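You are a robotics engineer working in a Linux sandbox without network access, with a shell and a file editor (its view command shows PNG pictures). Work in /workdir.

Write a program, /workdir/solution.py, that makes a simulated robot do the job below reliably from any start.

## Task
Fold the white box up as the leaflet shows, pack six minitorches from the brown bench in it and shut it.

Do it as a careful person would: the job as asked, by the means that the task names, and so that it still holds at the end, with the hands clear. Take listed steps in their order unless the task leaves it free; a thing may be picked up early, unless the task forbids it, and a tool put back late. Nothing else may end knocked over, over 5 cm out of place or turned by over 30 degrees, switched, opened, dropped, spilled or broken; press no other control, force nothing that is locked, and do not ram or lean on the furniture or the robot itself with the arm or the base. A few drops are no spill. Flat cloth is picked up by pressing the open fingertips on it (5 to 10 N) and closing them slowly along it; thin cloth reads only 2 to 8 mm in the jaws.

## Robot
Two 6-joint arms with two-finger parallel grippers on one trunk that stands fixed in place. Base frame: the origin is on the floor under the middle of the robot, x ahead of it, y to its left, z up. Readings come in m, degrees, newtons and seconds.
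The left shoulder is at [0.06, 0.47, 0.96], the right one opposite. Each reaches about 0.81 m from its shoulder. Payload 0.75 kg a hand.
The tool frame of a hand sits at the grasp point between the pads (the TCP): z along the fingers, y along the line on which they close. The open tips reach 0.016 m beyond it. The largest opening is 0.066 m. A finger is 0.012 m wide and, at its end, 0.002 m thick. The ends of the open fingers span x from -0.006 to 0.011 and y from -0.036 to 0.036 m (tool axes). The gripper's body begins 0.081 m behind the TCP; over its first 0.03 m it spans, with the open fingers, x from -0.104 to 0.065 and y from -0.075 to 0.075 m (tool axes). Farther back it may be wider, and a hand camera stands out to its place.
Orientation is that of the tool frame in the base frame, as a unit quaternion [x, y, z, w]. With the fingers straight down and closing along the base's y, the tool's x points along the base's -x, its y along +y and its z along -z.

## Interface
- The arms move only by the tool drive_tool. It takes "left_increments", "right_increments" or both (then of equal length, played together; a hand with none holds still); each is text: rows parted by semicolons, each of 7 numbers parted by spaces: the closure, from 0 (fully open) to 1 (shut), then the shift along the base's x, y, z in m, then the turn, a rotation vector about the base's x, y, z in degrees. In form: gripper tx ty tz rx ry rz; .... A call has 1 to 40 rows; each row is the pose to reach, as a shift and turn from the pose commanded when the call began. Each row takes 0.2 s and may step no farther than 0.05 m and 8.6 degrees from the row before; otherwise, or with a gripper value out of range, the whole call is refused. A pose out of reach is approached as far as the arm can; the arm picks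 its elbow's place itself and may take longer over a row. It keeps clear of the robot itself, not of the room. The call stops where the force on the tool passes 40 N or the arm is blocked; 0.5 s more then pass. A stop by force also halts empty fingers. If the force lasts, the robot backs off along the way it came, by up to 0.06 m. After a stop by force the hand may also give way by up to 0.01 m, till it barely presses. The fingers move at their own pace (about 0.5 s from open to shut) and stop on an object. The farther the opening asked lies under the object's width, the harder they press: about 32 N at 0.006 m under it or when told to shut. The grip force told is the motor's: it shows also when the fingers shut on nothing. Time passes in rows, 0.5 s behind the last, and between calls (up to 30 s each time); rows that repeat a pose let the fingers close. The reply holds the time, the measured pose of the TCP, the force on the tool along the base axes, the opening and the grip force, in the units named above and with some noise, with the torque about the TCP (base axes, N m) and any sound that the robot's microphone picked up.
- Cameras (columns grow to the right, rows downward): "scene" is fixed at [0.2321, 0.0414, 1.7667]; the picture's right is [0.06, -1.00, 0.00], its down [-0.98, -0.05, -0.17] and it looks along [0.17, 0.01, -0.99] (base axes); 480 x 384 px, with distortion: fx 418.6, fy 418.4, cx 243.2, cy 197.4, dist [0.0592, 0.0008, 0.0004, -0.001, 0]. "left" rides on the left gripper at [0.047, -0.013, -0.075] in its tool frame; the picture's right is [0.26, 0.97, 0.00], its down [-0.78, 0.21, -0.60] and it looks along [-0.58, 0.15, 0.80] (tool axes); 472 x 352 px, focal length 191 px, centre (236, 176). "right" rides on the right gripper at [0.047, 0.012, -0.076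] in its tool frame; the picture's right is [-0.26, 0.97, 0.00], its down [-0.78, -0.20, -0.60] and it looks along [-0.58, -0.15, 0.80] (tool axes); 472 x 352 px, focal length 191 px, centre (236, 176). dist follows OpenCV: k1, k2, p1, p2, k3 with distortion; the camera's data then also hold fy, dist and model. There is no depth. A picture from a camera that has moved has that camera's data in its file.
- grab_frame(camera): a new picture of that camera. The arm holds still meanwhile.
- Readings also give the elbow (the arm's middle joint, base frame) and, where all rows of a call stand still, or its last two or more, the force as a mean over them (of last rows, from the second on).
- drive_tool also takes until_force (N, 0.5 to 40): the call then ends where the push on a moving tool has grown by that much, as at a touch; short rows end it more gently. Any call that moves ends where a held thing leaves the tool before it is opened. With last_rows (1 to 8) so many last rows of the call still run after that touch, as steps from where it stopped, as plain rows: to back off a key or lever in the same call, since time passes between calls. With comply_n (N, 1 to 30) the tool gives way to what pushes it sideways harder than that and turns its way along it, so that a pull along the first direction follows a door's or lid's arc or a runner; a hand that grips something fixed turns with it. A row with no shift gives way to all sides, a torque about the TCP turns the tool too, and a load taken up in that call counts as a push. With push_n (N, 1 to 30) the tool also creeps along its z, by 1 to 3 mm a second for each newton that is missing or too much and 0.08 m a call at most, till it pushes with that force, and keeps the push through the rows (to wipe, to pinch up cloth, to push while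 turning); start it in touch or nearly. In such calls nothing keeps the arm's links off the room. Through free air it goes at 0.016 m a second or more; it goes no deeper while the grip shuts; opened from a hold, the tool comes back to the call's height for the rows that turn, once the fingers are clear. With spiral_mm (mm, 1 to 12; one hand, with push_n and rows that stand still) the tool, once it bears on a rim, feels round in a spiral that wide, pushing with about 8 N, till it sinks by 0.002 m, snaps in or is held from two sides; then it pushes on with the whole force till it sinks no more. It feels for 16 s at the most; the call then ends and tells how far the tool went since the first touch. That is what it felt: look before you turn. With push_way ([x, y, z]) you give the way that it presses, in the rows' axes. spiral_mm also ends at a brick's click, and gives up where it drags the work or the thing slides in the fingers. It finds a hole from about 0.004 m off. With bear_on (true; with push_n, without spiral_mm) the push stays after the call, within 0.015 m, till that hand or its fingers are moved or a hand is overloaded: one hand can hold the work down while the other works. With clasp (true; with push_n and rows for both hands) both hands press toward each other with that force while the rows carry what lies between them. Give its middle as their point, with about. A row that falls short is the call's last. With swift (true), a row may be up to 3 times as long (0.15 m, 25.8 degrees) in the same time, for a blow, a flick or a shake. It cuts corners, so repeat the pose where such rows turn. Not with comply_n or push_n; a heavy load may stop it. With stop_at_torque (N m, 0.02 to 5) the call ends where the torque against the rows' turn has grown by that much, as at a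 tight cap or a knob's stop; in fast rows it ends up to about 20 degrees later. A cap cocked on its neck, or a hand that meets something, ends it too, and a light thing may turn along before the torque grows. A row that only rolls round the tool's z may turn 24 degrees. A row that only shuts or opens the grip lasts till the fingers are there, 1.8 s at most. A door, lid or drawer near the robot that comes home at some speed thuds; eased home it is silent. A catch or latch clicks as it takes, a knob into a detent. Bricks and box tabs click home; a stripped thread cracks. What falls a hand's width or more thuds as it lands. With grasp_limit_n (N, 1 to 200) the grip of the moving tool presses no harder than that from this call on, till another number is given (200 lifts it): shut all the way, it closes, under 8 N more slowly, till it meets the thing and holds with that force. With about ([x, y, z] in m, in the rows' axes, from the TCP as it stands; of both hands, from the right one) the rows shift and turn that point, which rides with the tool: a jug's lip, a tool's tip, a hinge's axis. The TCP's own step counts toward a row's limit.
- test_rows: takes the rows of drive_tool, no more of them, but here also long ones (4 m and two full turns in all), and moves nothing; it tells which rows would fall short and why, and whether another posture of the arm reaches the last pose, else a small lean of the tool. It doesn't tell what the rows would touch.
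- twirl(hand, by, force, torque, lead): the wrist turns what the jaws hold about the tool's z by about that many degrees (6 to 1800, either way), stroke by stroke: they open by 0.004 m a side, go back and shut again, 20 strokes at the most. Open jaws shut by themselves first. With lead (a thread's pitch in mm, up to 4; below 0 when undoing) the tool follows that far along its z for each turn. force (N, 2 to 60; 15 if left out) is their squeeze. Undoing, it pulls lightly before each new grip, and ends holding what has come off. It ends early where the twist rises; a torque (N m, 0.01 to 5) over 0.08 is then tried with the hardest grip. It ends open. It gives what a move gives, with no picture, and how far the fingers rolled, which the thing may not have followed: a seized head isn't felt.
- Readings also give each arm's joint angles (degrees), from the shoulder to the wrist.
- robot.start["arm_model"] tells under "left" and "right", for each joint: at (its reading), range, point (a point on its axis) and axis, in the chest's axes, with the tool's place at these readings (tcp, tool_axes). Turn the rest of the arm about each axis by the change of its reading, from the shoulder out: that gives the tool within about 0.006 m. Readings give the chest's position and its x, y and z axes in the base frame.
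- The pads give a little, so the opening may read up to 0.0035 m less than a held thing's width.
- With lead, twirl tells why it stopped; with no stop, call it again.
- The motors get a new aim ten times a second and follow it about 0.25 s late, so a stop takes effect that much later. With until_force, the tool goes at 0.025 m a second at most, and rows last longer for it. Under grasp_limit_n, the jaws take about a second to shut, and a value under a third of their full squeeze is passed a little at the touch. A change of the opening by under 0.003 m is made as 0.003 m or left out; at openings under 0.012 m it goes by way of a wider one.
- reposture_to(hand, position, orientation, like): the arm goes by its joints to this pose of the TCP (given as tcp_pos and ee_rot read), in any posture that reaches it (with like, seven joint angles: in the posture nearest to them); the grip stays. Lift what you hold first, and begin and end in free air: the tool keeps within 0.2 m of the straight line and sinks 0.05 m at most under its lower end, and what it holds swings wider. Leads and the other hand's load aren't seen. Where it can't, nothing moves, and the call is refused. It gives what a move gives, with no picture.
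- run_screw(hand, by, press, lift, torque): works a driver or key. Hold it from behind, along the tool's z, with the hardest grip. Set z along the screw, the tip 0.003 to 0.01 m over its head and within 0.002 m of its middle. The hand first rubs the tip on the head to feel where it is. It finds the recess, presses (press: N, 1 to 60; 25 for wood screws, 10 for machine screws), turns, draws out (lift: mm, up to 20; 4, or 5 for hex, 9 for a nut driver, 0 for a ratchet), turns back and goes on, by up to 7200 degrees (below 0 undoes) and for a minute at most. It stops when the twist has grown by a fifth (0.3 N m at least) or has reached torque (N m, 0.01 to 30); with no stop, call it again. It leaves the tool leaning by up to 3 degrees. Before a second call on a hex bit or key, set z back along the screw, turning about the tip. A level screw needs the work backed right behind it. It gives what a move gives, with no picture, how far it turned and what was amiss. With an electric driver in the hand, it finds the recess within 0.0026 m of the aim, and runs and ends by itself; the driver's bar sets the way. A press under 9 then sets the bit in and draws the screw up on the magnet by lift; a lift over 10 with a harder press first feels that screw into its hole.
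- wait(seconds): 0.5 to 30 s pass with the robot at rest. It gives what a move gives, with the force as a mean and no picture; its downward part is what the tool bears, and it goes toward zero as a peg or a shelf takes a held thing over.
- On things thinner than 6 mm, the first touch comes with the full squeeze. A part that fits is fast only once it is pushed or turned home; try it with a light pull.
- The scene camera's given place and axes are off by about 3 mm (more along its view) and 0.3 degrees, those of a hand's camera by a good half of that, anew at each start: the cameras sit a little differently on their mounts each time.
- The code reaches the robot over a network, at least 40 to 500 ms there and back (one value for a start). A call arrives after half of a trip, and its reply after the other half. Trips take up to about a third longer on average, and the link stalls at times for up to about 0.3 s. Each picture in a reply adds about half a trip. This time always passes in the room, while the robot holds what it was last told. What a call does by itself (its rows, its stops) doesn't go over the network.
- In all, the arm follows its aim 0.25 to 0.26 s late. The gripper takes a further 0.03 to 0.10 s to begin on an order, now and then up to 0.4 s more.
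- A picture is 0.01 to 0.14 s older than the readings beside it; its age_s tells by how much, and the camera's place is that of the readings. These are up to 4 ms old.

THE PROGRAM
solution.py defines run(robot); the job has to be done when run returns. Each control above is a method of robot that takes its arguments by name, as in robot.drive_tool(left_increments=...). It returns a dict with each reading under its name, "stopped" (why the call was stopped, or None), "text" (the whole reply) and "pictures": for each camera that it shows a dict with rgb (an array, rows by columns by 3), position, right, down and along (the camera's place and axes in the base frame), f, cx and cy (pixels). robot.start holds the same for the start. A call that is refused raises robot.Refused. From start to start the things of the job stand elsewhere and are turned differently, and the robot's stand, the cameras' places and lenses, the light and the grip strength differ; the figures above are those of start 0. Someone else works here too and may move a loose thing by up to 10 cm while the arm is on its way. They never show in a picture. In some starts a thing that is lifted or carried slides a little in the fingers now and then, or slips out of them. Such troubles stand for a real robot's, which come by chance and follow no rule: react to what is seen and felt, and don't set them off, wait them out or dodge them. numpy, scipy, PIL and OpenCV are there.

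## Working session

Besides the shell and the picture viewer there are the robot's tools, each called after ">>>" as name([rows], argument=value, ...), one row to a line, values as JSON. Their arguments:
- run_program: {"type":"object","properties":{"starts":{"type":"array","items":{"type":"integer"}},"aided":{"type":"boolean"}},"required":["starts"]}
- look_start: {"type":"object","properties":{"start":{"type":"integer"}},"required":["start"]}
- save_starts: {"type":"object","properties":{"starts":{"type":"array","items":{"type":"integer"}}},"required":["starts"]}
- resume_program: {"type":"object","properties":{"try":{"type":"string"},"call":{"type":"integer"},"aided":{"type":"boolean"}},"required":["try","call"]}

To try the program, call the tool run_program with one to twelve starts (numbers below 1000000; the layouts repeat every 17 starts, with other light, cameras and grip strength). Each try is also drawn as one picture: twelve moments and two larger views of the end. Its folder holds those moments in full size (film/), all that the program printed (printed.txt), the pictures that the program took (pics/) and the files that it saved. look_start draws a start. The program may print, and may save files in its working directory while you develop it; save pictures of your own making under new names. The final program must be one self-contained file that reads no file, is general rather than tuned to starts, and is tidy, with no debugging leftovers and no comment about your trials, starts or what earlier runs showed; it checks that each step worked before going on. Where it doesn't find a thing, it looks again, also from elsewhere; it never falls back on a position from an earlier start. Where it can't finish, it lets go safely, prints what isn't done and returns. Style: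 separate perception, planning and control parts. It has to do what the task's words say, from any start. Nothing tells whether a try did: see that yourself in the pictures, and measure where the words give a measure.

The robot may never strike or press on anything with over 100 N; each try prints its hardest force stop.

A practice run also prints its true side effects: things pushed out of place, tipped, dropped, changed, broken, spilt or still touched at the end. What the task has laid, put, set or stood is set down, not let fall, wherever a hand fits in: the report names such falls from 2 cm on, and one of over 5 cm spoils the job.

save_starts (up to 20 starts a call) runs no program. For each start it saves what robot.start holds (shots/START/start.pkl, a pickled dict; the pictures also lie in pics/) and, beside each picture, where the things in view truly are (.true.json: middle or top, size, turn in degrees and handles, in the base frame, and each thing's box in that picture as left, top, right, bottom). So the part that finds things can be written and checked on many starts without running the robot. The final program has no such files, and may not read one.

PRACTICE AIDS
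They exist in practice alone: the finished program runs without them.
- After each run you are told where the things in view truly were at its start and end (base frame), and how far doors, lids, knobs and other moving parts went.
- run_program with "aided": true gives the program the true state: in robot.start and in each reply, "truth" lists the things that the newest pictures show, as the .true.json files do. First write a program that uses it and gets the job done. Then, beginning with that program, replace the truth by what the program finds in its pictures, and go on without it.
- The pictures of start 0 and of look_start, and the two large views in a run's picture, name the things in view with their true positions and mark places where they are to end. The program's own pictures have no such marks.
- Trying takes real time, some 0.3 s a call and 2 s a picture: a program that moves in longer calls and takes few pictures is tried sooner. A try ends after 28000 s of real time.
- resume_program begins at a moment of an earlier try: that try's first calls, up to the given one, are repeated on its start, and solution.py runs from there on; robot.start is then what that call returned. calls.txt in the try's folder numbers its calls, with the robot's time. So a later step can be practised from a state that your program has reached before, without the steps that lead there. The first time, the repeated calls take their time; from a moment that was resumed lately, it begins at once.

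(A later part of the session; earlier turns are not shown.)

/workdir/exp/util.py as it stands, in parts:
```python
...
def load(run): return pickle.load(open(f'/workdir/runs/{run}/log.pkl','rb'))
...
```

```bash
cd /workdir && ls && cat mk.sh && cat src/a_geom.py
```

```text
__pycache__
exp
mk.sh
mont.py
out.sh
pics
runs
shots
solution.py
src
start0
v
#!/bin/sh
cd /workdir; cat src/[a-d]_*.py exp/dev.py exp/$1.py > solution.py; python3 -m py_compile solution.py
import cv2
import numpy as np
from scipy.ndimage import map_coordinates
from scipy.spatial import ConvexHull
from scipy.spatial.transform import Rotation

MM = 0.001
HANDS = ("left", "right")
BENCH = 0.74
UP = np.array([0.0, 0.0, 1.0])


class Trouble(Exception):
    """A step that could not be brought about."""


# ======================================================================================
# Geometry (poses are 4 x 4 matrices, in metres)
# ======================================================================================

def unit(v):
    v = np.asarray(v, float)
    return v / np.linalg.norm(v)


def cross(a, b):
    return np.array([a[1] * b[2] - a[2] * b[1], a[2] * b[0] - a[0] * b[2], a[0] * b[1] - a[1] * b[0]])


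def spin(rotvec):
    return cv2.Rodrigues(np.asarray(rotvec, float))[0]


def turn(axis, degrees):
    return spin(unit(axis) * np.radians(degrees))


def rotvec(R):
    return Rotation.from_matrix(R).as_rotvec()


def pose(p=(0, 0, 0), R=None):
    T = np.eye(4)
    T[:3, 3] = p
    if R is not None:
        T[:3, :3] = R
    return T


def inverse(T):
    return pose(-T[:3, :3].T @ T[:3, 3], T[:3, :3].T)


def carry(T, points):
    return np.asarray(points, float) @ T[:3, :3].T + T[:3, 3]


def nudge(six):
    """The pose of a small shift (first three) and turn (last three)."""
    return pose(six[:3], spin(six[3:]))


def blend(A, B, share):
    R = spin(rotvec(B[:3, :3] @ A[:3, :3].T) * share) @ A[:3, :3]
    return pose(A[:3, 3] + share * (B[:3, 3] - A[:3, 3]), R)


def axes(z, y):
    """Tool axes from the way the fingers point and, roughly, the line they close on."""
    z = unit(z)
    y = unit(np.asarray(y, float) - z * np.dot(y, z))
    return np.column_stack([cross(y, z), y, z])


def wrap(radians):
    return (radians + np.pi) % (2 * np.pi) - np.pi


class Solid:
    """A convex body, kept as its corners and the planes that bound it."""

    def __init__(self, corners):
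        self.corners = np.asarray(corners, float)
        self.planes = np.unique(ConvexHull(self.corners).equations.round(7), axis=0)

    def hit(self, origin, rays):
        """How far each ray goes till it enters; infinite where it passes by."""
        slope = rays @ self.planes[:, :3].T
        slope[np.abs(slope) < 1e-9] = 1e-9
        reach = -(self.planes[:, :3] @ origin + self.planes[:, 3]) / slope
        enter = np.where(slope < 0, reach, -np.inf).max(1)
        leave = np.where(slope > 0, reach, np.inf).min(1)
        return np.where((enter < leave) & (leave > 0), enter, np.inf)

    def distance(self, points):
        """A lower bound of the distance to each point; below zero inside."""
        return (points @ self.planes[:, :3].T + self.planes[:, 3]).max(-1)


# ======================================================================================
# Model of the arms
# ======================================================================================

JOINT_LOW = np.radians([-175, -104, 2, -175, -105, -175])
JOINT_HIGH = np.radians([175, 70, 178, 175, 126, 175])


def _about_y(a):
    c, s = np.cos(a), np.sin(a)
    return np.array([[c, 0, s], [0, 1, 0], [-s, 0, c]])


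def _about_z(a):
    c, s = np.cos(a), np.sin(a)
    return np.array([[c, -s, 0], [s, c, 0], [0, 0, 1]])


class Chain:
    """Kinematics of one arm: shoulder, elbow and a spherical wrist."""

    UPPER = np.array([0.0598, 0.0, 0.3])
    FORE, HAND = 0.2996, 0.1997

    def __init__(self, side, start):
        self.sign = -1.0 if side == "left" else 1.0
        self.shoulder = np.array(start["arm_model"][side]["point"][1]) + np.array(start["chest position"])

    def links(self, q):
        """The tool's pose, the elbow, the wrist and the six joint axes."""
        upper = _about_z(self.sign * q[0]) @ _about_y(q[1])
        fore = upper @ _about_y(q[2])
        pitch = fore @ _about_z(self.sign * q[3]) @ _about_y(q[4])
        elbow = self.shoulder + upper @ self.UPPER
        wrist = elbow + fore[:, 2] * self.FORE
        tool = pose(wrist + pitch[:, 2] * self.HAND, pitch @ _about_z(self.sign * q[5]))
        lines = np.array([self.sign * UP, upper[:, 1], upper[:, 1], self.sign * fore[:, 2], pitch[:, 1],
                          self.sign * pitch[:, 2]])
        return tool, elbow, wrist, lines

    def tool(self, q):
        return self.links(q)[0]

    def jacobian(self, q):
        tool, elbow, wrist, lines = self.links(q)
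        pivots = np.array([self.shoulder, self.shoulder, elbow, wrist, wrist, wrist])
        return np.vstack([np.cross(lines, tool[:3, 3] - pivots).T, lines.T])

    def levers(self, q):
        """For each joint, the lever arms of weights at the elbow, the wrist and the tool."""
        tool, elbow, wrist, lines = self.links(q)
        pivots = np.array([self.shoulder, self.shoulder, elbow, wrist, wrist, wrist])
        out = np.array([-np.cross(lines, p - pivots)[:, 2] for p in (elbow, wrist, tool[:3, 3])]).T
        out[2:, 0] = 0
        return out

    def joints(self, T):
        """Joint angles for a pose, with the elbow up and the wrist bent down; None if too far."""
        w = T[:3, 3] - T[:3, 2] * self.HAND - self.shoulder
        span, upper, offset = np.linalg.norm(w), np.linalg.norm(self.UPPER), np.arctan2(self.UPPER[0], self.UPPER[2])
        if not 0.08 < span < upper + self.FORE - 1e-4:
            return None
        swing = np.arctan2(w[1], w[0])
        lift = np.arctan2(np.hypot(w[0], w[1]), w[2]) - offset
        lift -= np.arccos((upper ** 2 + span ** 2 - self.FORE ** 2) / (2 * upper * span))
        bend = np.pi + offset - np.arccos((upper ** 2 + self.FORE ** 2 - span ** 2) / (2 * upper * self.FORE))
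        M = (_about_z(swing) @ _about_y(lift + bend)).T @ T[:3, :3]
        return np.array([self.sign * swing, lift, bend, self.sign * np.arctan2(M[1, 2], M[0, 2]),
                         np.arccos(np.clip(M[2, 2], -1, 1)), self.sign * np.arctan2(M[2, 1], -M[2, 0])])


def read_pose(reply, side):
    return pose(reply[side + "_tcp_pos"], Rotation.from_quat(reply[side + "_ee_rot"]).as_matrix())


def read_joints(chain, reply, side):
    """The joint angles of a reply, sharpened by the finer reading of the tool's pose."""
    q = np.radians(np.delete(reply[side + "_joint angles"], 2))
    tool, read = chain.tool(q), read_pose(reply, side)
    weight = 1 / np.array([0.1 * MM] * 3 + [0.0007] * 3)
    misfit = np.r_[read[:3, 3] - tool[:3, 3], rotvec(read[:3, :3] @ tool[:3, :3].T)] * weight
    J = chain.jacobian(q) * weight[:, None]
    return q + np.linalg.solve(J.T @ J + np.eye(6) / 0.0005 ** 2, J.T @ misfit)


OPEN_GAP = 0.066
FINGER = np.array([(x, y, z) for z, xs, ys in ((16, (-2.6, 7.4), (0.2, 2.2)), (-36, (-21, 19), (5, 23)),
                                               (-55, (-27, 30), (7, 26)), (-81, (-20, 26), (7, 26)))
                   for x in xs for y in ys]) * MM
TIP = np.array([2.4, 0, 16]) * MM


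def finger_corners(gap, sign):
    return (FINGER + [0, gap / 2, 0]) * [1, sign, 1]


def _block(xs, ys, zs):
    return Solid(np.array([(x, y, z) for x in xs for y in ys for z in zs]) * MM)


FINGERS = {sign: Solid(finger_corners(0, sign)) for sign in (1, -1)}
RAIL = _block((-26, 30), (-77, 77), (-112, -79))
MOTOR = _block((-30, 30), (-30, 30), (-215, -112))
BULGE = _block((-106, -30), (-25, 25), (-150, -92))
CAMERA = _block((40, 68), (-28, 28), (-105, -72))
FOREARM = _block((-28, 28), (-28, 28), (-20, 320))


def hand_bodies(tool, gap):
    fingers = [(FINGERS[sign], tool @ pose([0, sign * gap / 2, 0])) for sign in (1, -1)]
    return fingers + [(solid, tool) for solid in (RAIL, MOTOR, BULGE, CAMERA)]


def arm_bodies(chain, q, tool, gap):
    _, elbow, wrist, lines = chain.links(q)
    return hand_bodies(tool, gap) + [(FOREARM, pose(elbow, axes(wrist - elbow, lines[2]))),
                                     (FOREARM, pose(chain.shoulder, axes(elbow - chain.shoulder, lines[2])))]


# ======================================================================================
# Model of the box (its frame: the middle of the floor at bench level, x across the floor's
# long side and away from the robot, y toward the lid)
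# ======================================================================================

CARD = 2.7 * MM


class Panel:
    def __init__(self, parent, hinge, outward, outline):
        self.parent = parent
        self.hinge = np.array([hinge[0] * MM, hinge[1] * MM, CARD / 2])
        self.outward = np.array([*outward, 0.0])
        self.axis = cross(self.outward, UP)
        self.outline = np.array(outline) * MM
        self.solid = Solid([(*p, z) for p in self.outline for z in (0, CARD)])
        points, along = [], []
        for a, b in zip(self.outline, np.roll(self.outline, -1, 0)):
            count = int(np.linalg.norm(b - a) / (4.5 * MM))
            for k in range(count if count > 1 else 0):
                for z in (0, CARD):
                    points.append([*(a + (b - a) * (k + 0.75) / (count + 0.5)), z])
                    along.append([*unit(b - a), 0])
        self.rim, self.rim_along = np.array(points), np.array(along)

    def fold(self, degrees):
        R = turn(self.axis, degrees)
        return pose(self.hinge - R @ self.hinge, R)


def _panels():
    def across(*half):
        return list(half) + [(-x, y) for x, y in half[::-1]]

    panels = {
        "floor": Panel(None, (0, 0), (0, 1), across((101.5, -86.5), (101.5, 86.5))),
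        "front": Panel("floor", (0, -86.5), (0, -1), across((102.5, -134.7), (102.5, -86.5))),
        "ridge": Panel("front", (0, -134.7), (0, -1), across((99, -141.4), (99, -134.7))),
        "inner": Panel("ridge", (0, -141.4), (0, -1), across((96, -189), (99, -141.4))),
        "back": Panel("floor", (0, 86.5), (0, 1), across((101.5, 86.5), (101.5, 134.7))),
        "lid": Panel("back", (0, 134.7), (0, 1), across((97.5, 134.7), (97.5, 298))),
        "flap": Panel("lid", (0, 298), (0, 1), across((92, 298), (80, 336))),
    }
    for name, s in (("near", -1), ("far", 1)):
        def sided(*outline):
            return [(s * x, y) for x, y in outline]

        panels[name + " side"] = Panel("floor", (s * 101.5, 0), (s, 0),
                                       sided((101.5, -83), (149.6, -83), (149.6, 83), (101.5, 83)))
        panels[name + " front ear"] = Panel(name + " side", (0, -83), (0, -1),
                                            sided((104, -83), (148, -83), (148, -124), (138, -144), (104, -144)))
        panels[name + " back ear"] = Panel(name + " side", (0, 83), (0, 1),
                                           sided((104, 83), (147, 83), (147, 119), (138, 137.5), (104, 137.5)))
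        panels[name + " wing"] = Panel("lid", (s * 97.3, 0), (s, 0),
                                       sided((97.3, 290.5), (137, 275), (137, 182), (127.5, 163), (114, 147),
                                             (97.3, 138.5)))
    return panels


PANELS = _panels()
CREASES = [name for name in PANELS if name != "floor"]
SLOTS = [np.array([(s * 38, -81, 1.35), (s * 74, -81, 1.35)]) * MM for s in (-1, 1)]


def unfold(angles, base=np.eye(4)):
    """Where each panel of the flat blank is carried by the given crease angles (degrees)."""
    frames = {"floor": base}
    for name in CREASES:
        frames[name] = frames[PANELS[name].parent] @ PANELS[name].fold(angles.get(name, 0.0))
    return frames
```

```bash
cd /workdir && cat src/b_see.py
```

```text
# ======================================================================================
# Perception
# ======================================================================================

def _mount(sign):
    R = np.array([[0.2564 * sign, -0.7755, -0.5769], [0.9666, 0.2057 * sign, 0.153 * sign], [0.0, -0.5968, 0.8023]])
    return pose([0.047, -0.0128 * sign, -0.0752], Rotation.from_matrix(R).as_matrix())


MOUNT = {"left": _mount(1), "right": _mount(-1)}


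class View:
    """A picture, with its camera's lens and the place that came with it."""

    def __init__(self, name, data):
        self.name = name
        self.rgb = np.asarray(data["rgb"], np.float32)
        R = np.column_stack([data["right"], data["down"], data["along"]])
        self.told = pose(data["position"], Rotation.from_matrix(R).as_matrix())
        self.focal = np.array([data["f"], data.get("fy", data["f"])])
        self.centre = np.array([data["cx"], data["cy"]])
        self.dist = np.asarray(data.get("dist", np.zeros(5)), float)

    def _distort(self, xy):
        k1, k2, p1, p2, k3 = self.dist
        x, y = xy[..., 0], xy[..., 1]
        r = x * x + y * y
        s = 1 + r * (k1 + r * (k2 + r * k3))
        return np.stack([x * s + 2 * p1 * x * y + p2 * (r + 2 * x * x),
                         y * s + p1 * (r + 2 * y * y) + 2 * p2 * x * y], -1)

    def pixels(self, camera, points):
        local = carry(inverse(camera), points)
        xy = local[..., :2] / np.maximum(local[..., 2:], 1e-3)
        return (self._distort(np.clip(xy, -3, 3)) if self.dist.any() else xy) * self.focal + self.centre

    def rays(self, camera, pixels):
        seen = (pixels - self.centre) / self.focal
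        xy = seen.copy()
        for _ in range(4 if self.dist.any() else 0):
            xy += seen - self._distort(xy)
        return np.concatenate([xy, np.ones_like(xy[..., :1])], -1) @ camera[:3, :3].T

    def holds(self, pixels, margin=3):
        return ((pixels > margin) & (pixels < np.array(self.rgb.shape[1::-1]) - margin)).all(-1)

    def colours(self, pixels):
        at = [pixels[..., 1] - 0.5, pixels[..., 0] - 0.5]
        return np.stack([map_coordinates(self.rgb[..., c], at, order=1, cval=np.nan) for c in range(3)], -1)

    def steps(self, pixels, normals, radius, level, allowed):
        """Along each normal, the offset of the best fall of a level; NaN where there is none.

        allowed(inner, outer) rates the colours on the two sides of a fall.
        """
        offsets = np.arange(-radius - 2.5, radius + 2.6, 0.5)
        colours = self.colours(pixels[:, None] + normals[:, None] * offsets[:, None])
        values = level(colours)
        fall = (values[:, 3:-7] - values[:, 7:-3]) * allowed(colours[:, :-10], colours[:, 10:])
        fall = np.nan_to_num(fall) * (1 - 0.4 * (offsets[5:-5] / radius) ** 2)
        best = fall.argmax(1)
        rows = np.arange(len(best))
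        profile = values[rows[:, None], best[:, None] + np.arange(11)]
        drop = profile[:, :1] - profile[:, -1:]
        share = np.clip((profile - profile[:, -1:]) / np.where(np.abs(drop) < 1, 1, drop), -0.2, 1.2)
        found = offsets[best] + 0.5 * (share.sum(1) - 0.5)
        good = (fall[rows, best] > 14) & (best > 0) & (best < fall.shape[1] - 1)
        return np.where(good, found, np.nan)


def robust_fit(misfit, x, information, centre, scale, sigma, rounds=4):
    """Gauss-Newton steps on misfits with outliers, under a Gaussian prior; gives x and what the data told."""
    for _ in range(rounds):
        r = misfit(x)
        J = np.column_stack([(misfit(x + 1e-5 * e) - r) / 1e-5 for e in np.eye(len(x))])
        weight = 1 / (1 + (r / scale) ** 2) / sigma ** 2
        told = J.T @ (J * weight[:, None])
        x = x - np.linalg.solve(told + information, J.T @ (weight * r) + information @ (x - centre))
    return x, told


# Edges of an open finger in the tool's frame: the two ends, and a point on the solid side.
FINGER_EDGES = np.array([[[-2.9, 33.55, 15.3], [-25.9, 39.8, -49.65], [4, 37, -20]],
                         [[7.65, 37.9, 14.6], [18.35, 58.4, -36.3], [4, 37, -20]],
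                         [[7.9, 41.05, -55.35], [18.4, 41.3, -55.2], [15, 41, -65]],
                         [[12.9, 40.4, -46.5], [18.5, 41.35, -52.45], [25, 40, -45]],
                         [[1.0, 33.35, 16.9], [5.5, 33.45, 17.1], [3, 33, 0]]]) * MM


def find_mount(view):
    """How a hand's camera truly sits on the tool, from the edges of the open fingers in its picture."""
    shares = np.linspace(0.05, 0.95, 14)[:, None]
    edges = np.concatenate([FINGER_EDGES, FINGER_EDGES * [1, -1, 1]])
    points = np.concatenate([a + shares * (b - a) for a, b, _ in edges])
    information = np.diag(1 / np.array([1.5 * MM] * 3 + [0.0025] * 3) ** 2)
    x = np.zeros(6)
    for radius in (14, 8, 4, 3):
        camera = MOUNT[view.name] @ nudge(x)
        a, b, solid = np.moveaxis(view.pixels(camera, edges), 1, 0)
        normals = (b - a)[:, ::-1] * [1, -1] / np.linalg.norm(b - a, axis=1)[:, None]
        normals = np.repeat(normals * np.sign((normals * (solid - a)).sum(1))[:, None], len(shares), 0)
        pixels = view.pixels(camera, points)
        found = view.steps(pixels, normals, radius, lambda c: c.max(-1),
                           lambda inner, outer: (outer.max(-1) < 70) & (inner.max(-1) > outer.max(-1) + 30))
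        good = np.isfinite(found)
        seen = pixels[good] + normals[good] * found[good, None]
        x, _ = robust_fit(
            lambda x: ((view.pixels(MOUNT[view.name] @ nudge(x), points[good]) - seen) * normals[good]).sum(1),
            x, information, np.zeros(6), radius / 6, 1.0)
    return MOUNT[view.name] @ nudge(x)


def first_hits(bodies, origin, rays):
    """For each ray, the index of the first of the placed solids that it meets (-1: none), and how far off."""
    depths = []
    for solid, frame in bodies:
        depths.append(solid.hit(carry(inverse(frame), origin), rays @ frame[:3, :3]))
    depths = np.array(depths)
    nearest = depths.min(0)
    return np.where(np.isfinite(nearest), depths.argmin(0), -1), nearest


def box_outline(view, camera, frames, screens):
    """Points on the box's rims that show against the background.

    Gives their panels' indices, their places on the flat blank, their pixels and the outward normals there.
    """
    names = list(PANELS)
    owner = np.concatenate([np.full(len(PANELS[n].rim), k) for k, n in enumerate(names)])
    flat = np.concatenate([PANELS[n].rim for n in names])
    points = np.concatenate([carry(frames[n], PANELS[n].rim) for n in names])
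    along = np.concatenate([PANELS[n].rim_along @ frames[n][:3, :3].T for n in names])
    pixels = view.pixels(camera, points)
    depth = carry(inverse(camera), points)[:, 2]
    tangents = view.pixels(camera, points + along * MM) - pixels
    length = np.linalg.norm(tangents, axis=1)
    keep = view.holds(pixels) & (depth > 0.02) & (length > 0.25 * view.focal[0] * MM / np.maximum(depth, 0.02))
    owner, flat, pixels, depth = owner[keep], flat[keep], pixels[keep], depth[keep]
    normals = tangents[keep, ::-1] * [1, -1] / length[keep, None]
    bodies = [(PANELS[n].solid, frames[n]) for n in names] + screens

    def meets(offset):
        return first_hits(bodies, camera[:3, 3], view.rays(camera, pixels + normals * offset))[0]

    normals = normals * np.where(meets(0.05) == owner, -1, 1)[:, None]
    keep = (meets(-0.05) == owner) & (meets(0.05) < 0) & (meets(1.5) < 0) & (meets(3) < 0)
    inner = meets(-2.5)
    keep &= (inner >= 0) & (inner < len(names))
    return owner[keep], flat[keep], pixels[keep], normals[keep]


def card_on_bench(inner, outer):
    """Whether the first colours are those of card and the second those of the brown bench."""
    def warmth(c):
        return (c[..., 0] + 5) / (c[..., 2] + 5)

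    return ((warmth(outer) > 1.16 * warmth(inner)) & (inner[..., 2] > 1.4 * outer[..., 2]) & (inner.min(-1) > 75)
            & (outer[..., 1] < 1.15 * outer[..., 0]) & (outer[..., 0] > 45))


class Belief:
    """One Gaussian estimate of the box's pose and creases, the arms' errors and the scene camera's error."""

    def __init__(self, chains):
        self.chains = chains
        self.mounts = dict(MOUNT)
        spread = {"box": [0.02, 0.02, 0.1], "creases": [1e-4] * len(CREASES),
                  "scene": [3 * MM, 3 * MM, 6 * MM, 0.005, 0.005, 0.005]}
        for side in HANDS:
            spread[side + " joints"] = np.radians([0.7, 0.7, 0.7, 1.5, 2, 3.5])
            spread[side + " flex"] = np.radians([0.4, 0.6, 0.8, 0.8])
            spread[side + " hand"] = [0.5 * MM] * 3 + [0.002] * 3
            spread[side + " local"] = [0.6 * MM] * 3 + [0.002] * 3
        ends = np.cumsum([len(v) for v in spread.values()])
        self.at = {name: np.arange(end - len(v), end) for (name, v), end in zip(spread.items(), ends)}
        self.x = np.zeros(ends[-1])
        self.cov = np.diag(np.concatenate(list(spread.values())) ** 2)
        self.seen_from = {side: None for side in HANDS}

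    # ---- what is believed

    def box(self, x=None):
        px, py, yaw = self.x[self.at["box"]] if x is None else x
        return pose([px, py, BENCH], _about_z(yaw))

    def angles(self):
        return dict(zip(CREASES, np.degrees(self.x[self.at["creases"]])))

    def angle(self, name):
        return self.angles()[name]

    def doubt(self, name):
        k = self.at["creases"][CREASES.index(name)]
        return np.degrees(np.sqrt(self.cov[k, k]))

    def frames(self):
        return unfold(self.angles(), self.box())

    def _hand_errors(self, side, q):
        """How the state bears on the error of a tool's pose, in the tool's own axes."""
        chain = self.chains[side]
        J = np.kron(np.eye(2), chain.tool(q)[:3, :3].T) @ chain.jacobian(q)
        H = np.zeros((6, len(self.x)))
        H[:, self.at[side + " joints"]] = J
        H[:, self.at[side + " flex"]] = (J * chain.levers(q).sum(1))[:, 1:5]
        H[:, self.at[side + " hand"]] = np.eye(6)
        H[:, self.at[side + " local"]] = np.eye(6)
        return H

    def tool(self, side, q):
        """Where the tool truly is when the joints read q."""
        return self.chains[side].tool(q) @ nudge(self._hand_errors(side, q) @ self.x)

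    def joints(self, side, T):
        """What the joints must read for the tool to be truly at T; None if it is too far."""
        chain = self.chains[side]
        q = chain.joints(T)
        for _ in range(2):
            if q is not None:
                q = chain.joints(T @ inverse(nudge(self._hand_errors(side, q) @ self.x)))
        return q

    # ---- what changes it

    def _reset(self, k, value, sigma):
        self.cov[k, :] = self.cov[:, k] = 0
        self.x[k], self.cov[k, k] = value, sigma ** 2

    def place_box(self, x, y, yaw, sigma=0.01):
        for k, value, s in zip(self.at["box"], (x, y, yaw), (sigma, sigma, sigma / 0.15)):
            self._reset(k, value, s)

    def loosen_box(self, sigma):
        k = self.at["box"]
        self.cov[k, k] += np.array([sigma, sigma, sigma / 0.12]) ** 2

    def expect(self, name, degrees, sigma):
        self._reset(self.at["creases"][CREASES.index(name)], np.radians(degrees), np.radians(sigma))

    def _camera(self, view, q):
        """The camera's pose as a function of six error terms, and how the state bears on those."""
        if view.name == "scene":
            H = np.zeros((6, len(self.x)))
            H[:, self.at["scene"]] = np.eye(6)
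            return (lambda e: view.told @ nudge(e)), H
        read = self.chains[view.name].tool(q[view.name])
        return (lambda e: read @ nudge(e) @ self.mounts[view.name]), self._hand_errors(view.name, q[view.name])

    def camera(self, view, q):
        place, H = self._camera(view, q)
        return place(H @ self.x)

    def _forget_local(self, side, q):
        if self.seen_from[side] is not None:
            keep = np.exp(-np.abs(q - self.seen_from[side]).sum() / 1.5)
            k = self.at[side + " local"]
            self.x[k] *= keep
            self.cov[k, :] *= keep
            self.cov[:, k] *= keep
            self.cov[k, k] += (1 - keep ** 2) * np.array([0.6 * MM] * 3 + [0.002] * 3) ** 2
        self.seen_from[side] = q

    def screens(self, q, gaps):
        """The solids of both hands and forearms, where they are believed to be."""
        return [body for side in HANDS for body in arm_bodies(self.chains[side], q[side], self.tool(side, q[side]), gaps[side])]

    def observe(self, view, q, gaps, radii=(10, 6, 3, 3)):
        """Fit the box's outline in a picture and learn from it; gives the share of the outline that was found."""
        if view.name != "scene":
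            self._forget_local(view.name, q[view.name])
        place, H = self._camera(view, q)
        loose = [k for k, name in enumerate(CREASES) if self.doubt(name) > 0.02]
        H = np.vstack([H, np.eye(len(self.x))[np.r_[self.at["box"], self.at["creases"][loose]]]])
        centre, spread = H @ self.x, H @ self.cov @ H.T
        information = np.linalg.inv(spread)
        screens = [b for b in self.screens(q, gaps) if b[0].distance(carry(inverse(b[1]), place(centre[:6])[:3, 3])) > 0]
        angles = self.angles()

        def frames_at(z):
            return unfold({**angles, **{CREASES[k]: np.degrees(a) for k, a in zip(loose, z[9:])}}, self.box(z[6:9]))

        z = centre.copy()
        for radius in radii:
            owner, flat, pixels, normals = box_outline(view, place(z[:6]), frames_at(z), screens)
            found = view.steps(pixels, normals, radius, lambda c: c[..., 2], card_on_bench)
            good = np.isfinite(found)
            if good.sum() < 12:
                return 0.0
            owner, flat, normals, seen = owner[good], flat[good], normals[good], (pixels + normals * found[:, None])[good]

            def misfit(z):
                T = np.array(list(frames_at(z).values()))[owner]
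                points = np.einsum("nij,nj->ni", T[:, :3, :3], flat) + T[:, :3, 3]
                return ((view.pixels(place(z[:6]), points) - seen) * normals).sum(1)

            z, told = robust_fit(misfit, z, information, centre, radius / 6, 1.0, rounds=3)
        gain = self.cov @ H.T @ information
        self.x = self.x + gain @ (z - centre)
        self.cov = self.cov - gain @ (spread - np.linalg.inv(told + information)) @ gain.T
        self.cov = (self.cov + self.cov.T) / 2
        return float((np.abs(misfit(z)) < 0.8).sum() / len(good))
```

```bash
cd /workdir && cat src/c_ctl.py && cat exp/dev.py && cat exp/e5.py
```

```text
# ======================================================================================
# Control
# ======================================================================================

def servo_lag(chain, q):
    """By how much each joint's command must lead it: against its weight, and against its friction."""
    lever = chain.levers(q)
    sag = [0, 0.04 + lever[1] @ [0.22, -1.69, -1.18], -0.42, -2.2 * lever[3, 2], 0.05 - 1.8 * lever[4, 2], 0.05]
    rub = [0.22, 0.16 + 0.48 * abs(lever[1].sum()), 0.2 + 0.38 * abs(lever[2].sum()), 0.12, 0.1, 0.28]
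    return np.radians(sag), np.radians(rub)


class Arm:
    """What has been asked of one arm: the joint readings wanted, and the command that should bring them."""

    def __init__(self, side, start):
        self.side = side
        self.chain = Chain(side, start)
        self.q = read_joints(self.chain, start, side)
        self.gap = start[side + "_finger_gap"]
        self.asked_gap = OPEN_GAP
        self.restart(self.chain.tool(self.q))

    def restart(self, command):
        self.command = command
        self.goal = self.q.copy()
        self.slide = np.zeros(6)
        self.trim = np.zeros(6)

    def lead(self, q):
        """The pose to command next, so that the joints come to read q."""
        self.slide = np.clip(self.slide + (q - self.goal) / np.radians(0.04), -1, 1)
        self.goal = q
        sag, rub = servo_lag(self.chain, q)
        return self.chain.tool(q + sag + rub * self.slide + self.trim)

    def correct(self):
        """Lean the command against the error that is left."""
        error = self.goal - self.q
        off = np.abs(error) > np.radians([0.06, 0.06, 0.08, 0.15, 0.15, 0.4])
        back = off & (np.sign(error) != np.sign(self.slide))
        self.trim += np.where(back, 0.6, 0.9) * error * off
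        self.slide = np.where(back, 0.7 * np.sign(error), self.slide)


class Rig:
    """The robot with its belief: moves in true poses and takes pictures."""

    def __init__(self, robot):
        self.robot = robot
        self.reply = robot.start
        self.arms = {side: Arm(side, robot.start) for side in HANDS}
        self.belief = Belief({side: arm.chain for side, arm in self.arms.items()})

    def _take(self, reply):
        self.reply = reply
        for side, arm in self.arms.items():
            arm.q = read_joints(arm.chain, reply, side)
            arm.gap = reply[side + "_finger_gap"]

    def q(self):
        return {side: arm.q for side, arm in self.arms.items()}

    def gaps(self):
        return {side: arm.gap for side, arm in self.arms.items()}

    def tool(self, side):
        return self.belief.tool(side, self.arms[side].q)

    def aimed(self, side):
        return self.belief.tool(side, self.arms[side].goal)

    def wait(self, seconds):
        self._take(self.robot.wait(seconds=seconds))

    def picture(self, camera):
        return View(camera, self.robot.grab_frame(camera=camera)["pictures"][camera])

    def look(self, camera, **how):
        return self.belief.observe(self.picture(camera), self.q(), self.gaps(), **how)

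    def anchor(self, side, T):
        """Go by the joints to a read pose, which makes the arm's command known."""
        arm = self.arms[side]
        self._take(self.robot.reposture_to(hand=side, position=T[:3, 3].tolist(),
                                           orientation=Rotation.from_matrix(T[:3, :3]).as_quat().tolist()))
        arm.restart(T)

    def play(self, tracks, **options):
        """Run rows of (joint readings, gap), given for one hand or for both."""
        count = max(len(track) for track in tracks.values())
        for first in range(0, count, 40):
            rows = {}
            for side, track in tracks.items():
                arm = self.arms[side]
                origin, lines = arm.command, []
                for k in range(first, min(first + 40, count)):
                    q, arm.asked_gap = track[min(k, len(track) - 1)]
                    arm.command = arm.lead(q)
                    row = [1 - np.clip(arm.asked_gap / OPEN_GAP, 0, 1), *(arm.command[:3, 3] - origin[:3, 3]),
                           *np.degrees(rotvec(arm.command[:3, :3] @ origin[:3, :3].T))]
                    lines.append(" ".join("%.6f" % v for v in row))
                rows[side + "_increments"] = ";".join(lines)
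            self._take(self.robot.drive_tool(**rows, **options))
            if self.reply["stopped"] or "out of reach" in self.reply["text"]:
                raise Trouble("a move was cut short: %s" % (self.reply["stopped"] or "out of reach"))

    def solve(self, side, T):
        q = self.belief.joints(side, T)
        if q is None or (q < JOINT_LOW + 0.03).any() or (q > JOINT_HIGH - 0.015).any():
            raise Trouble("the %s hand cannot reach %s (%s)" % (side, np.round(T[:3, 3], 3), None if q is None else np.degrees(q).round()))
        return q

    def track(self, side, stations, step, swing):
        """Rows that lead the fingertips in straight lines through stations, each a pose or (pose, gap)."""
        arm = self.arms[side]
        here, gap, rows = self.aimed(side) @ pose(TIP), arm.asked_gap, []
        for station in stations:
            T, new_gap = station if isinstance(station, tuple) else (station, gap)
            T = T @ pose(TIP)
            count = int(np.ceil(max(np.linalg.norm(T[:3, 3] - here[:3, 3]) / step, 1e-3,
                                    np.degrees(np.linalg.norm(rotvec(T[:3, :3] @ here[:3, :3].T))) / swing)))
            for k in range(1, count + 1):
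                rows.append((self.solve(side, blend(here, T, k / count) @ pose(-TIP)), gap + (new_gap - gap) * k / count))
            here, gap = T, new_gap
        return rows

    def move(self, step=0.02, swing=5.0, hold=0, **stations):
        tracks = {side: self.track(side, way, step, swing) for side, way in stations.items()}
        self.play({side: rows + rows[-1:] * hold for side, rows in tracks.items()})

    def grip(self, side, gap, hold=2, **options):
        self.play({side: [(self.arms[side].goal, gap)] * hold}, **options)

    def error(self, side):
        return carry(self.tool(side), TIP) - carry(self.aimed(side), TIP)

    def settle(self, *sides, within=0.7 * MM, tries=4):
        """In free air, bring the fingertips to where they are aimed."""
        for _ in range(tries):
            off = [side for side in sides if np.linalg.norm(self.error(side)) > within]
            if not off:
                return
            for side in off:
                self.arms[side].correct()
            self.play({side: [(self.arms[side].goal, self.arms[side].asked_gap)] for side in off})

    def swing_to(self, gap=None, **poses):
        """Go by straight lines in joint space."""
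        tracks = {}
        for side, T in poses.items():
            arm = self.arms[side]
            q = self.solve(side, T)
            path = [arm.chain.tool(arm.goal + (q - arm.goal) * k / 12) for k in range(13)]
            pace = max(max(np.linalg.norm(b[:3, 3] - a[:3, 3]) / 0.033,
                           np.linalg.norm(rotvec(b[:3, :3] @ a[:3, :3].T)) / np.radians(6.5)) for a, b in zip(path, path[1:]))
            count = int(np.ceil(12 * pace + 1e-3))
            shares = np.r_[np.arange(1, count) / count, 1 - 0.3 / count, 1]
            tracks[side] = [(arm.goal + (q - arm.goal) * s, arm.asked_gap if gap is None else gap) for s in shares]
            arm.trim = np.zeros(6)
        self.play(tracks)

import pickle
np.set_printoptions(precision=1,suppress=True,linewidth=200)
NAMES={'left side':'near side','right side':'far side','left back ear':'near back ear','left front ear':'near front ear','right back ear':'far back ear','right front ear':'far front ear','back wall':'back','front wall':'front','wall top':'ridge','inner wall':'inner','lid':'lid','lid flap':'flap','left lid wing':'near wing','right lid wing':'far wing'}
def short(n): return ''.join(w[0] for w in n.split()).upper() if ' ' in n else n
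class Rec:
    def __init__(s,robot):
        s.r=robot; s.start=robot.start; s.log=[('start',{},robot.start)]; s.Refused=robot.Refused; s.truth={}; s.tbox=None; s.fresh=set(); s.eat(robot.start)
    def eat(s,r):
        s.fresh=set()
        for t in r.get('truth',[]):
            if t['name']=='white box': s.tbox=t
            elif t['name'].startswith('white box') and 'now' in t: s.truth[NAMES[t['name'][10:]]]=t['now']; s.fresh.add(NAMES[t['name'][10:]])
    def __getattr__(s,n):
        f=getattr(s.r,n)
        def g(**k):
            r=f(**k); s.log.append((n,k,r)); s.eat(r)
            for key in r:
                if any(w in key for w in('sound','heard','micro')): print('   SOUND',key,r[key])
            return r
        return g
    def note(s,*a): s.log.append(('note',{},a))
    def ncalls(s): return sum(1 for l in s.log if l[0] not in('note','start'))
    def save(s): pickle.dump(s.log,open('log.pkl','wb'))
def say(rig,tag,*sides):
    r=rig.robot; Bi=inverse(rig.belief.box()); o=[]
    for h in sides: o.append('%s%s e%s F%s'%(h[0],carry(Bi@rig.tool(h),TIP)*1000,Bi[:3,:3]@rig.error(h)*1000,np.round(rig.reply[h+'_wrist_force']).astype(int)))
    b=r.tbox
    print('#%d'%r.ncalls(),tag,*o,'|','%d %d %d %d y%d t%d'%(*np.round(np.array(b['centre'])*1000),0,b['yaw'],b['tilt']) if b else '',' '.join('%s%s%.0f'%(short(n),'=' if n in r.fresh else '~',a) for n,a in r.truth.items() if abs(a)>.5))
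def at(rig,p,z=(0,0,-1),y=(0,1,0),tip=None):
    R=axes(z,y); tip=TIP if tip is None else np.array(tip)*MM
    return rig.belief.box()@pose(np.array(p)*MM-R@tip,R)
def snap(rig,cam,**k):
    v=rig.picture(cam); rig.robot.note('belief',cam,rig.belief.x.copy(),rig.belief.cov.copy(),rig.q(),rig.gaps(),dict(rig.belief.mounts)); return v
def see(rig,cam,**k):
    v=snap(rig,cam); s=rig.belief.observe(v,rig.q(),rig.gaps(),**k); b=rig.belief.x[:3]
    print('  see',cam,'%.2f'%s,b[:2]*1000,'%.1f'%np.degrees(b[2]),' '.join('%s%.0f(%.0f)'%(short(n),a,rig.belief.doubt(n)) for n,a in rig.belief.angles().items() if abs(a)>.5)); return s
PARK={h:pose([0.26,0.52*s,1.05],axes([0,0,-1],[0,1,0])) for h,s in(('left',1),('right',-1))}
def begin(robot):
    rig=Rig(robot); B=rig.belief
    for h in HANDS: B.mounts[h]=find_mount(View(h,robot.start['pictures'][h]))
    b=robot.tbox; B.place_box(*b['centre'][:2],np.radians(b['yaw']),0.003)
    for h in HANDS: rig.anchor(h,PARK[h])
    see(rig,'scene',radii=(6,3,3))
    return rig
def run(robot):
    r=Rec(robot)
    try: main(r)
    except Trouble as e: print('TROUBLE',e)
    finally: r.save()
def main(robot):
    rig=begin(robot); B=rig.belief
    X=(-1,0,0); dn=(0,0,-1); zr=(0,0.8,-1)
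    rig.swing_to(right=at(rig,(-20,-60,110),zr,X)); see(rig,'right',radii=(25,16,10,6,3,3))
    rig.swing_to(left=at(rig,(-120,120,110),dn,(0,1,0))); see(rig,'left',radii=(25,16,10,6,3,3))
    rig.move(right=[(at(rig,(20,-65,30),zr,X),0.04)],left=[at(rig,(-160,50,40),dn,X)]); say(rig,'hover',*HANDS)
    rig.settle(*HANDS); say(rig,'settled',*HANDS); see(rig,'left'); see(rig,'right')
    for z in (8,5,3,1,-1,-3): rig.move(right=[at(rig,(20,-65,z),zr,X)],step=.005); say(rig,f'z{z}','right')
    lean=(0.4,0,-1)
    rig.move(left=[(at(rig,(-157,40,8),lean,X),0)],step=.01); rig.settle('left'); say(rig,'low','left')
    for z in (4,2,1,0): rig.move(left=[at(rig,(-156,40,z),lean,X)],step=.005); say(rig,f'z{z}','left')
    for x,z in ((-152,.5),(-149,.5),(-146,.5),(-144,1),(-143,4),(-142,8),(-140,13),(-135,20),(-125,25),(-115,28),(-108,30)):
        rig.move(left=[at(rig,(x,40,z),lean,X)],step=.004); say(rig,f'{x},{z}','left')
    snap(rig,'right')
    for x in (-105,-95,-85,-75):
        rig.move(left=[at(rig,(x,40,30 if x<-80 else 22),lean,X)],step=.008); say(rig,f'{x}','left')
        rig.move(left=[at(rig,(-150,40,30),lean,X)],step=.015); say(rig,'back','left')
        rig.wait(5); say(rig,'wait')
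    rig.wait(30); say(rig,'wait')
    snap(rig,'right');snap(rig,'left');snap(rig,'scene')
```

View /workdir/start0/pics/000_scene.png

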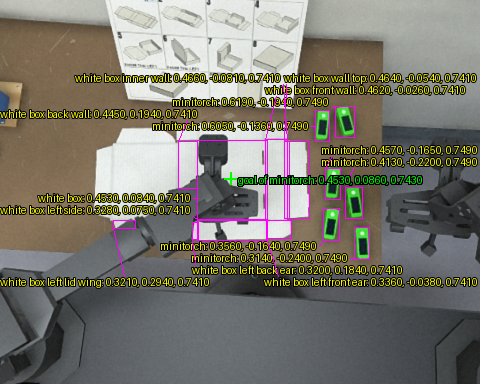

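```bash
cd /workdir && python3 -c "
import json
d=json.load(open('shots/0/pics/000_scene.true.json')) if __import__('os').path.exists('shots/0/pics/000_scene.true.json') else None
print(json.dumps(d)[:5000])
"; ls shots/0 shots/0/pics; ls runs runs/008_start0; ls v | head -50
```

```text
{"time_s": 0.0, "things": [{"name": "white box", "centre": [0.453, 0.084, 0.741], "size": [0.203, 0.173, 0.003], "yaw": 4.0, "tilt": 0, "foot_top_z": [0.74, 0.743], "box": [197, 140, 267, 220]}, {"name": "minitorch", "centre": [0.413, -0.22, 0.749], "size": [0.074, 0.03, 0.019], "yaw": 10.0, "tilt": 0, "foot_top_z": [0.74, 0.759], "box": [345, 187, 362, 218]}, {"name": "white box inside", "top": [0.453, 0.086, 0.743], "size": [0.176, 0.136], "yaw": 4.0}, {"name": "minitorch", "centre": [0.619, -0.194, 0.749], "size": [0.074, 0.03, 0.019], "yaw": 16.0, "tilt": 0, "foot_top_z": [0.74, 0.759], "box": [335, 106, 354, 137]}, {"name": "minitorch", "centre": [0.356, -0.164, 0.749], "size": [0.074, 0.03, 0.019], "yaw": -7.0, "tilt": 0, "foot_top_z": [0.74, 0.759], "box": [323, 208, 339, 240]}, {"name": "minitorch", "centre": [0.314, -0.24, 0.749], "size": [0.074, 0.03, 0.019], "yaw": 4.0, "tilt": 0, "foot_top_z": [0.74, 0.759], "box": [354, 227, 369, 259]}, {"name": "minitorch", "centre": [0.605, -0.136, 0.749], "size": [0.074, 0.03, 0.019], "yaw": -3.0, "tilt": 0, "foot_top_z": [0.74, 0.759], "box": [315, 110, 329, 141]}, {"name": "minitorch", "centre": [0.457, -0.165, 0.749], "size": [0.074, 0.03, 0.019], "yaw": -4.0, "tilt": 0, "foot_top_z": [0.74, 0.759], "box": [325, 168, 340, 199]}, {"name": "white box left side", "centre": [0.328, 0.075, 0.741], "moves": "turns", "axis": [-0.08, 1.0, 0.0], "pivot": [0.352, 0.076, 0.741], "now": 0.0, "shut_open": [90.0, 0.0], "box": [197, 219, 267, 240]},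 {"name": "white box left back ear", "centre": [0.32, 0.184, 0.741], "handles": [[0.328, 0.206, 0.741]], "moves": "turns", "axis": [1.0, 0.08, 0.0], "pivot": [0.321, 0.157, 0.741], "now": 0.0, "shut_open": [90.0, 0.0], "box": [192, 222, 198, 239]}, {"name": "white box left front ear", "centre": [0.336, -0.038, 0.741], "handles": [[0.348, -0.06, 0.741]], "moves": "turns", "axis": [-1.0, -0.08, 0.0], "pivot": [0.334, -0.008, 0.741], "now": -0.0, "shut_open": [90.0, 0.0], "box": [266, 220, 291, 238]}, {"name": "white box back wall", "centre": [0.445, 0.194, 0.741], "moves": "turns", "axis": [1.0, 0.08, 0.0], "pivot": [0.447, 0.17, 0.741], "now": -0.0, "shut_open": [90.0, 0.0], "box": [178, 141, 197, 188]}, {"name": "white box front wall", "centre": [0.462, -0.026, 0.741], "moves": "turns", "axis": [-1.0, -0.08, 0.0], "pivot": [0.46, -0.002, 0.741], "now": -0.0, "shut_open": [90.0, 0.0], "box": [265, 139, 287, 220]}, {"name": "white box left lid wing", "centre": [0.321, 0.294, 0.741], "handles": [[0.307, 0.304, 0.741]], "moves": "turns", "axis": [-0.08, 1.0, 0.0], "pivot": [0.34, 0.292, 0.741], "now": 0.0, "shut_open": [90.0, 0.0], "box": [113, 220, 135, 228]}, {"name": "white box wall top", "centre": [0.464, -0.054, 0.741], "moves": "turns", "axis": [-1.0, -0.08, 0.0], "pivot": [0.463, -0.05, 0.741], "now": -0.0, "shut_open": [90.0, 0.0], "box": [284, 141, 289, 218]}, {"name": "white box inner wall", "centre": [0.466, -0.081, 0.741], "handles": [[0.467, -0.096, 0.741]], "moves": "turns", "axis": [-1.0, -0.08, 0.0], "pivot": [0.464, -0.057, 0.741], "now": -0.0, "shut_open": [90.0, 0.0], "box": [287, 141, 309, 218]}]}
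shots/0:
pics
start.pkl

shots/0/pics:
000_left.json
000_left.png
000_left.true.json
000_right.json
000_right.png
000_right.true.json
000_scene.json
000_scene.png
000_scene.true.json
runs:
002_start1
003_start0
004_start0
005_start0
006_start0
006_start1
007_start0
007_start1
008_start0

runs/008_start0:
calls.txt
film
film.png
log.pkl
pics
printed.txt
solution.py
a.png
b.png
c.png
```

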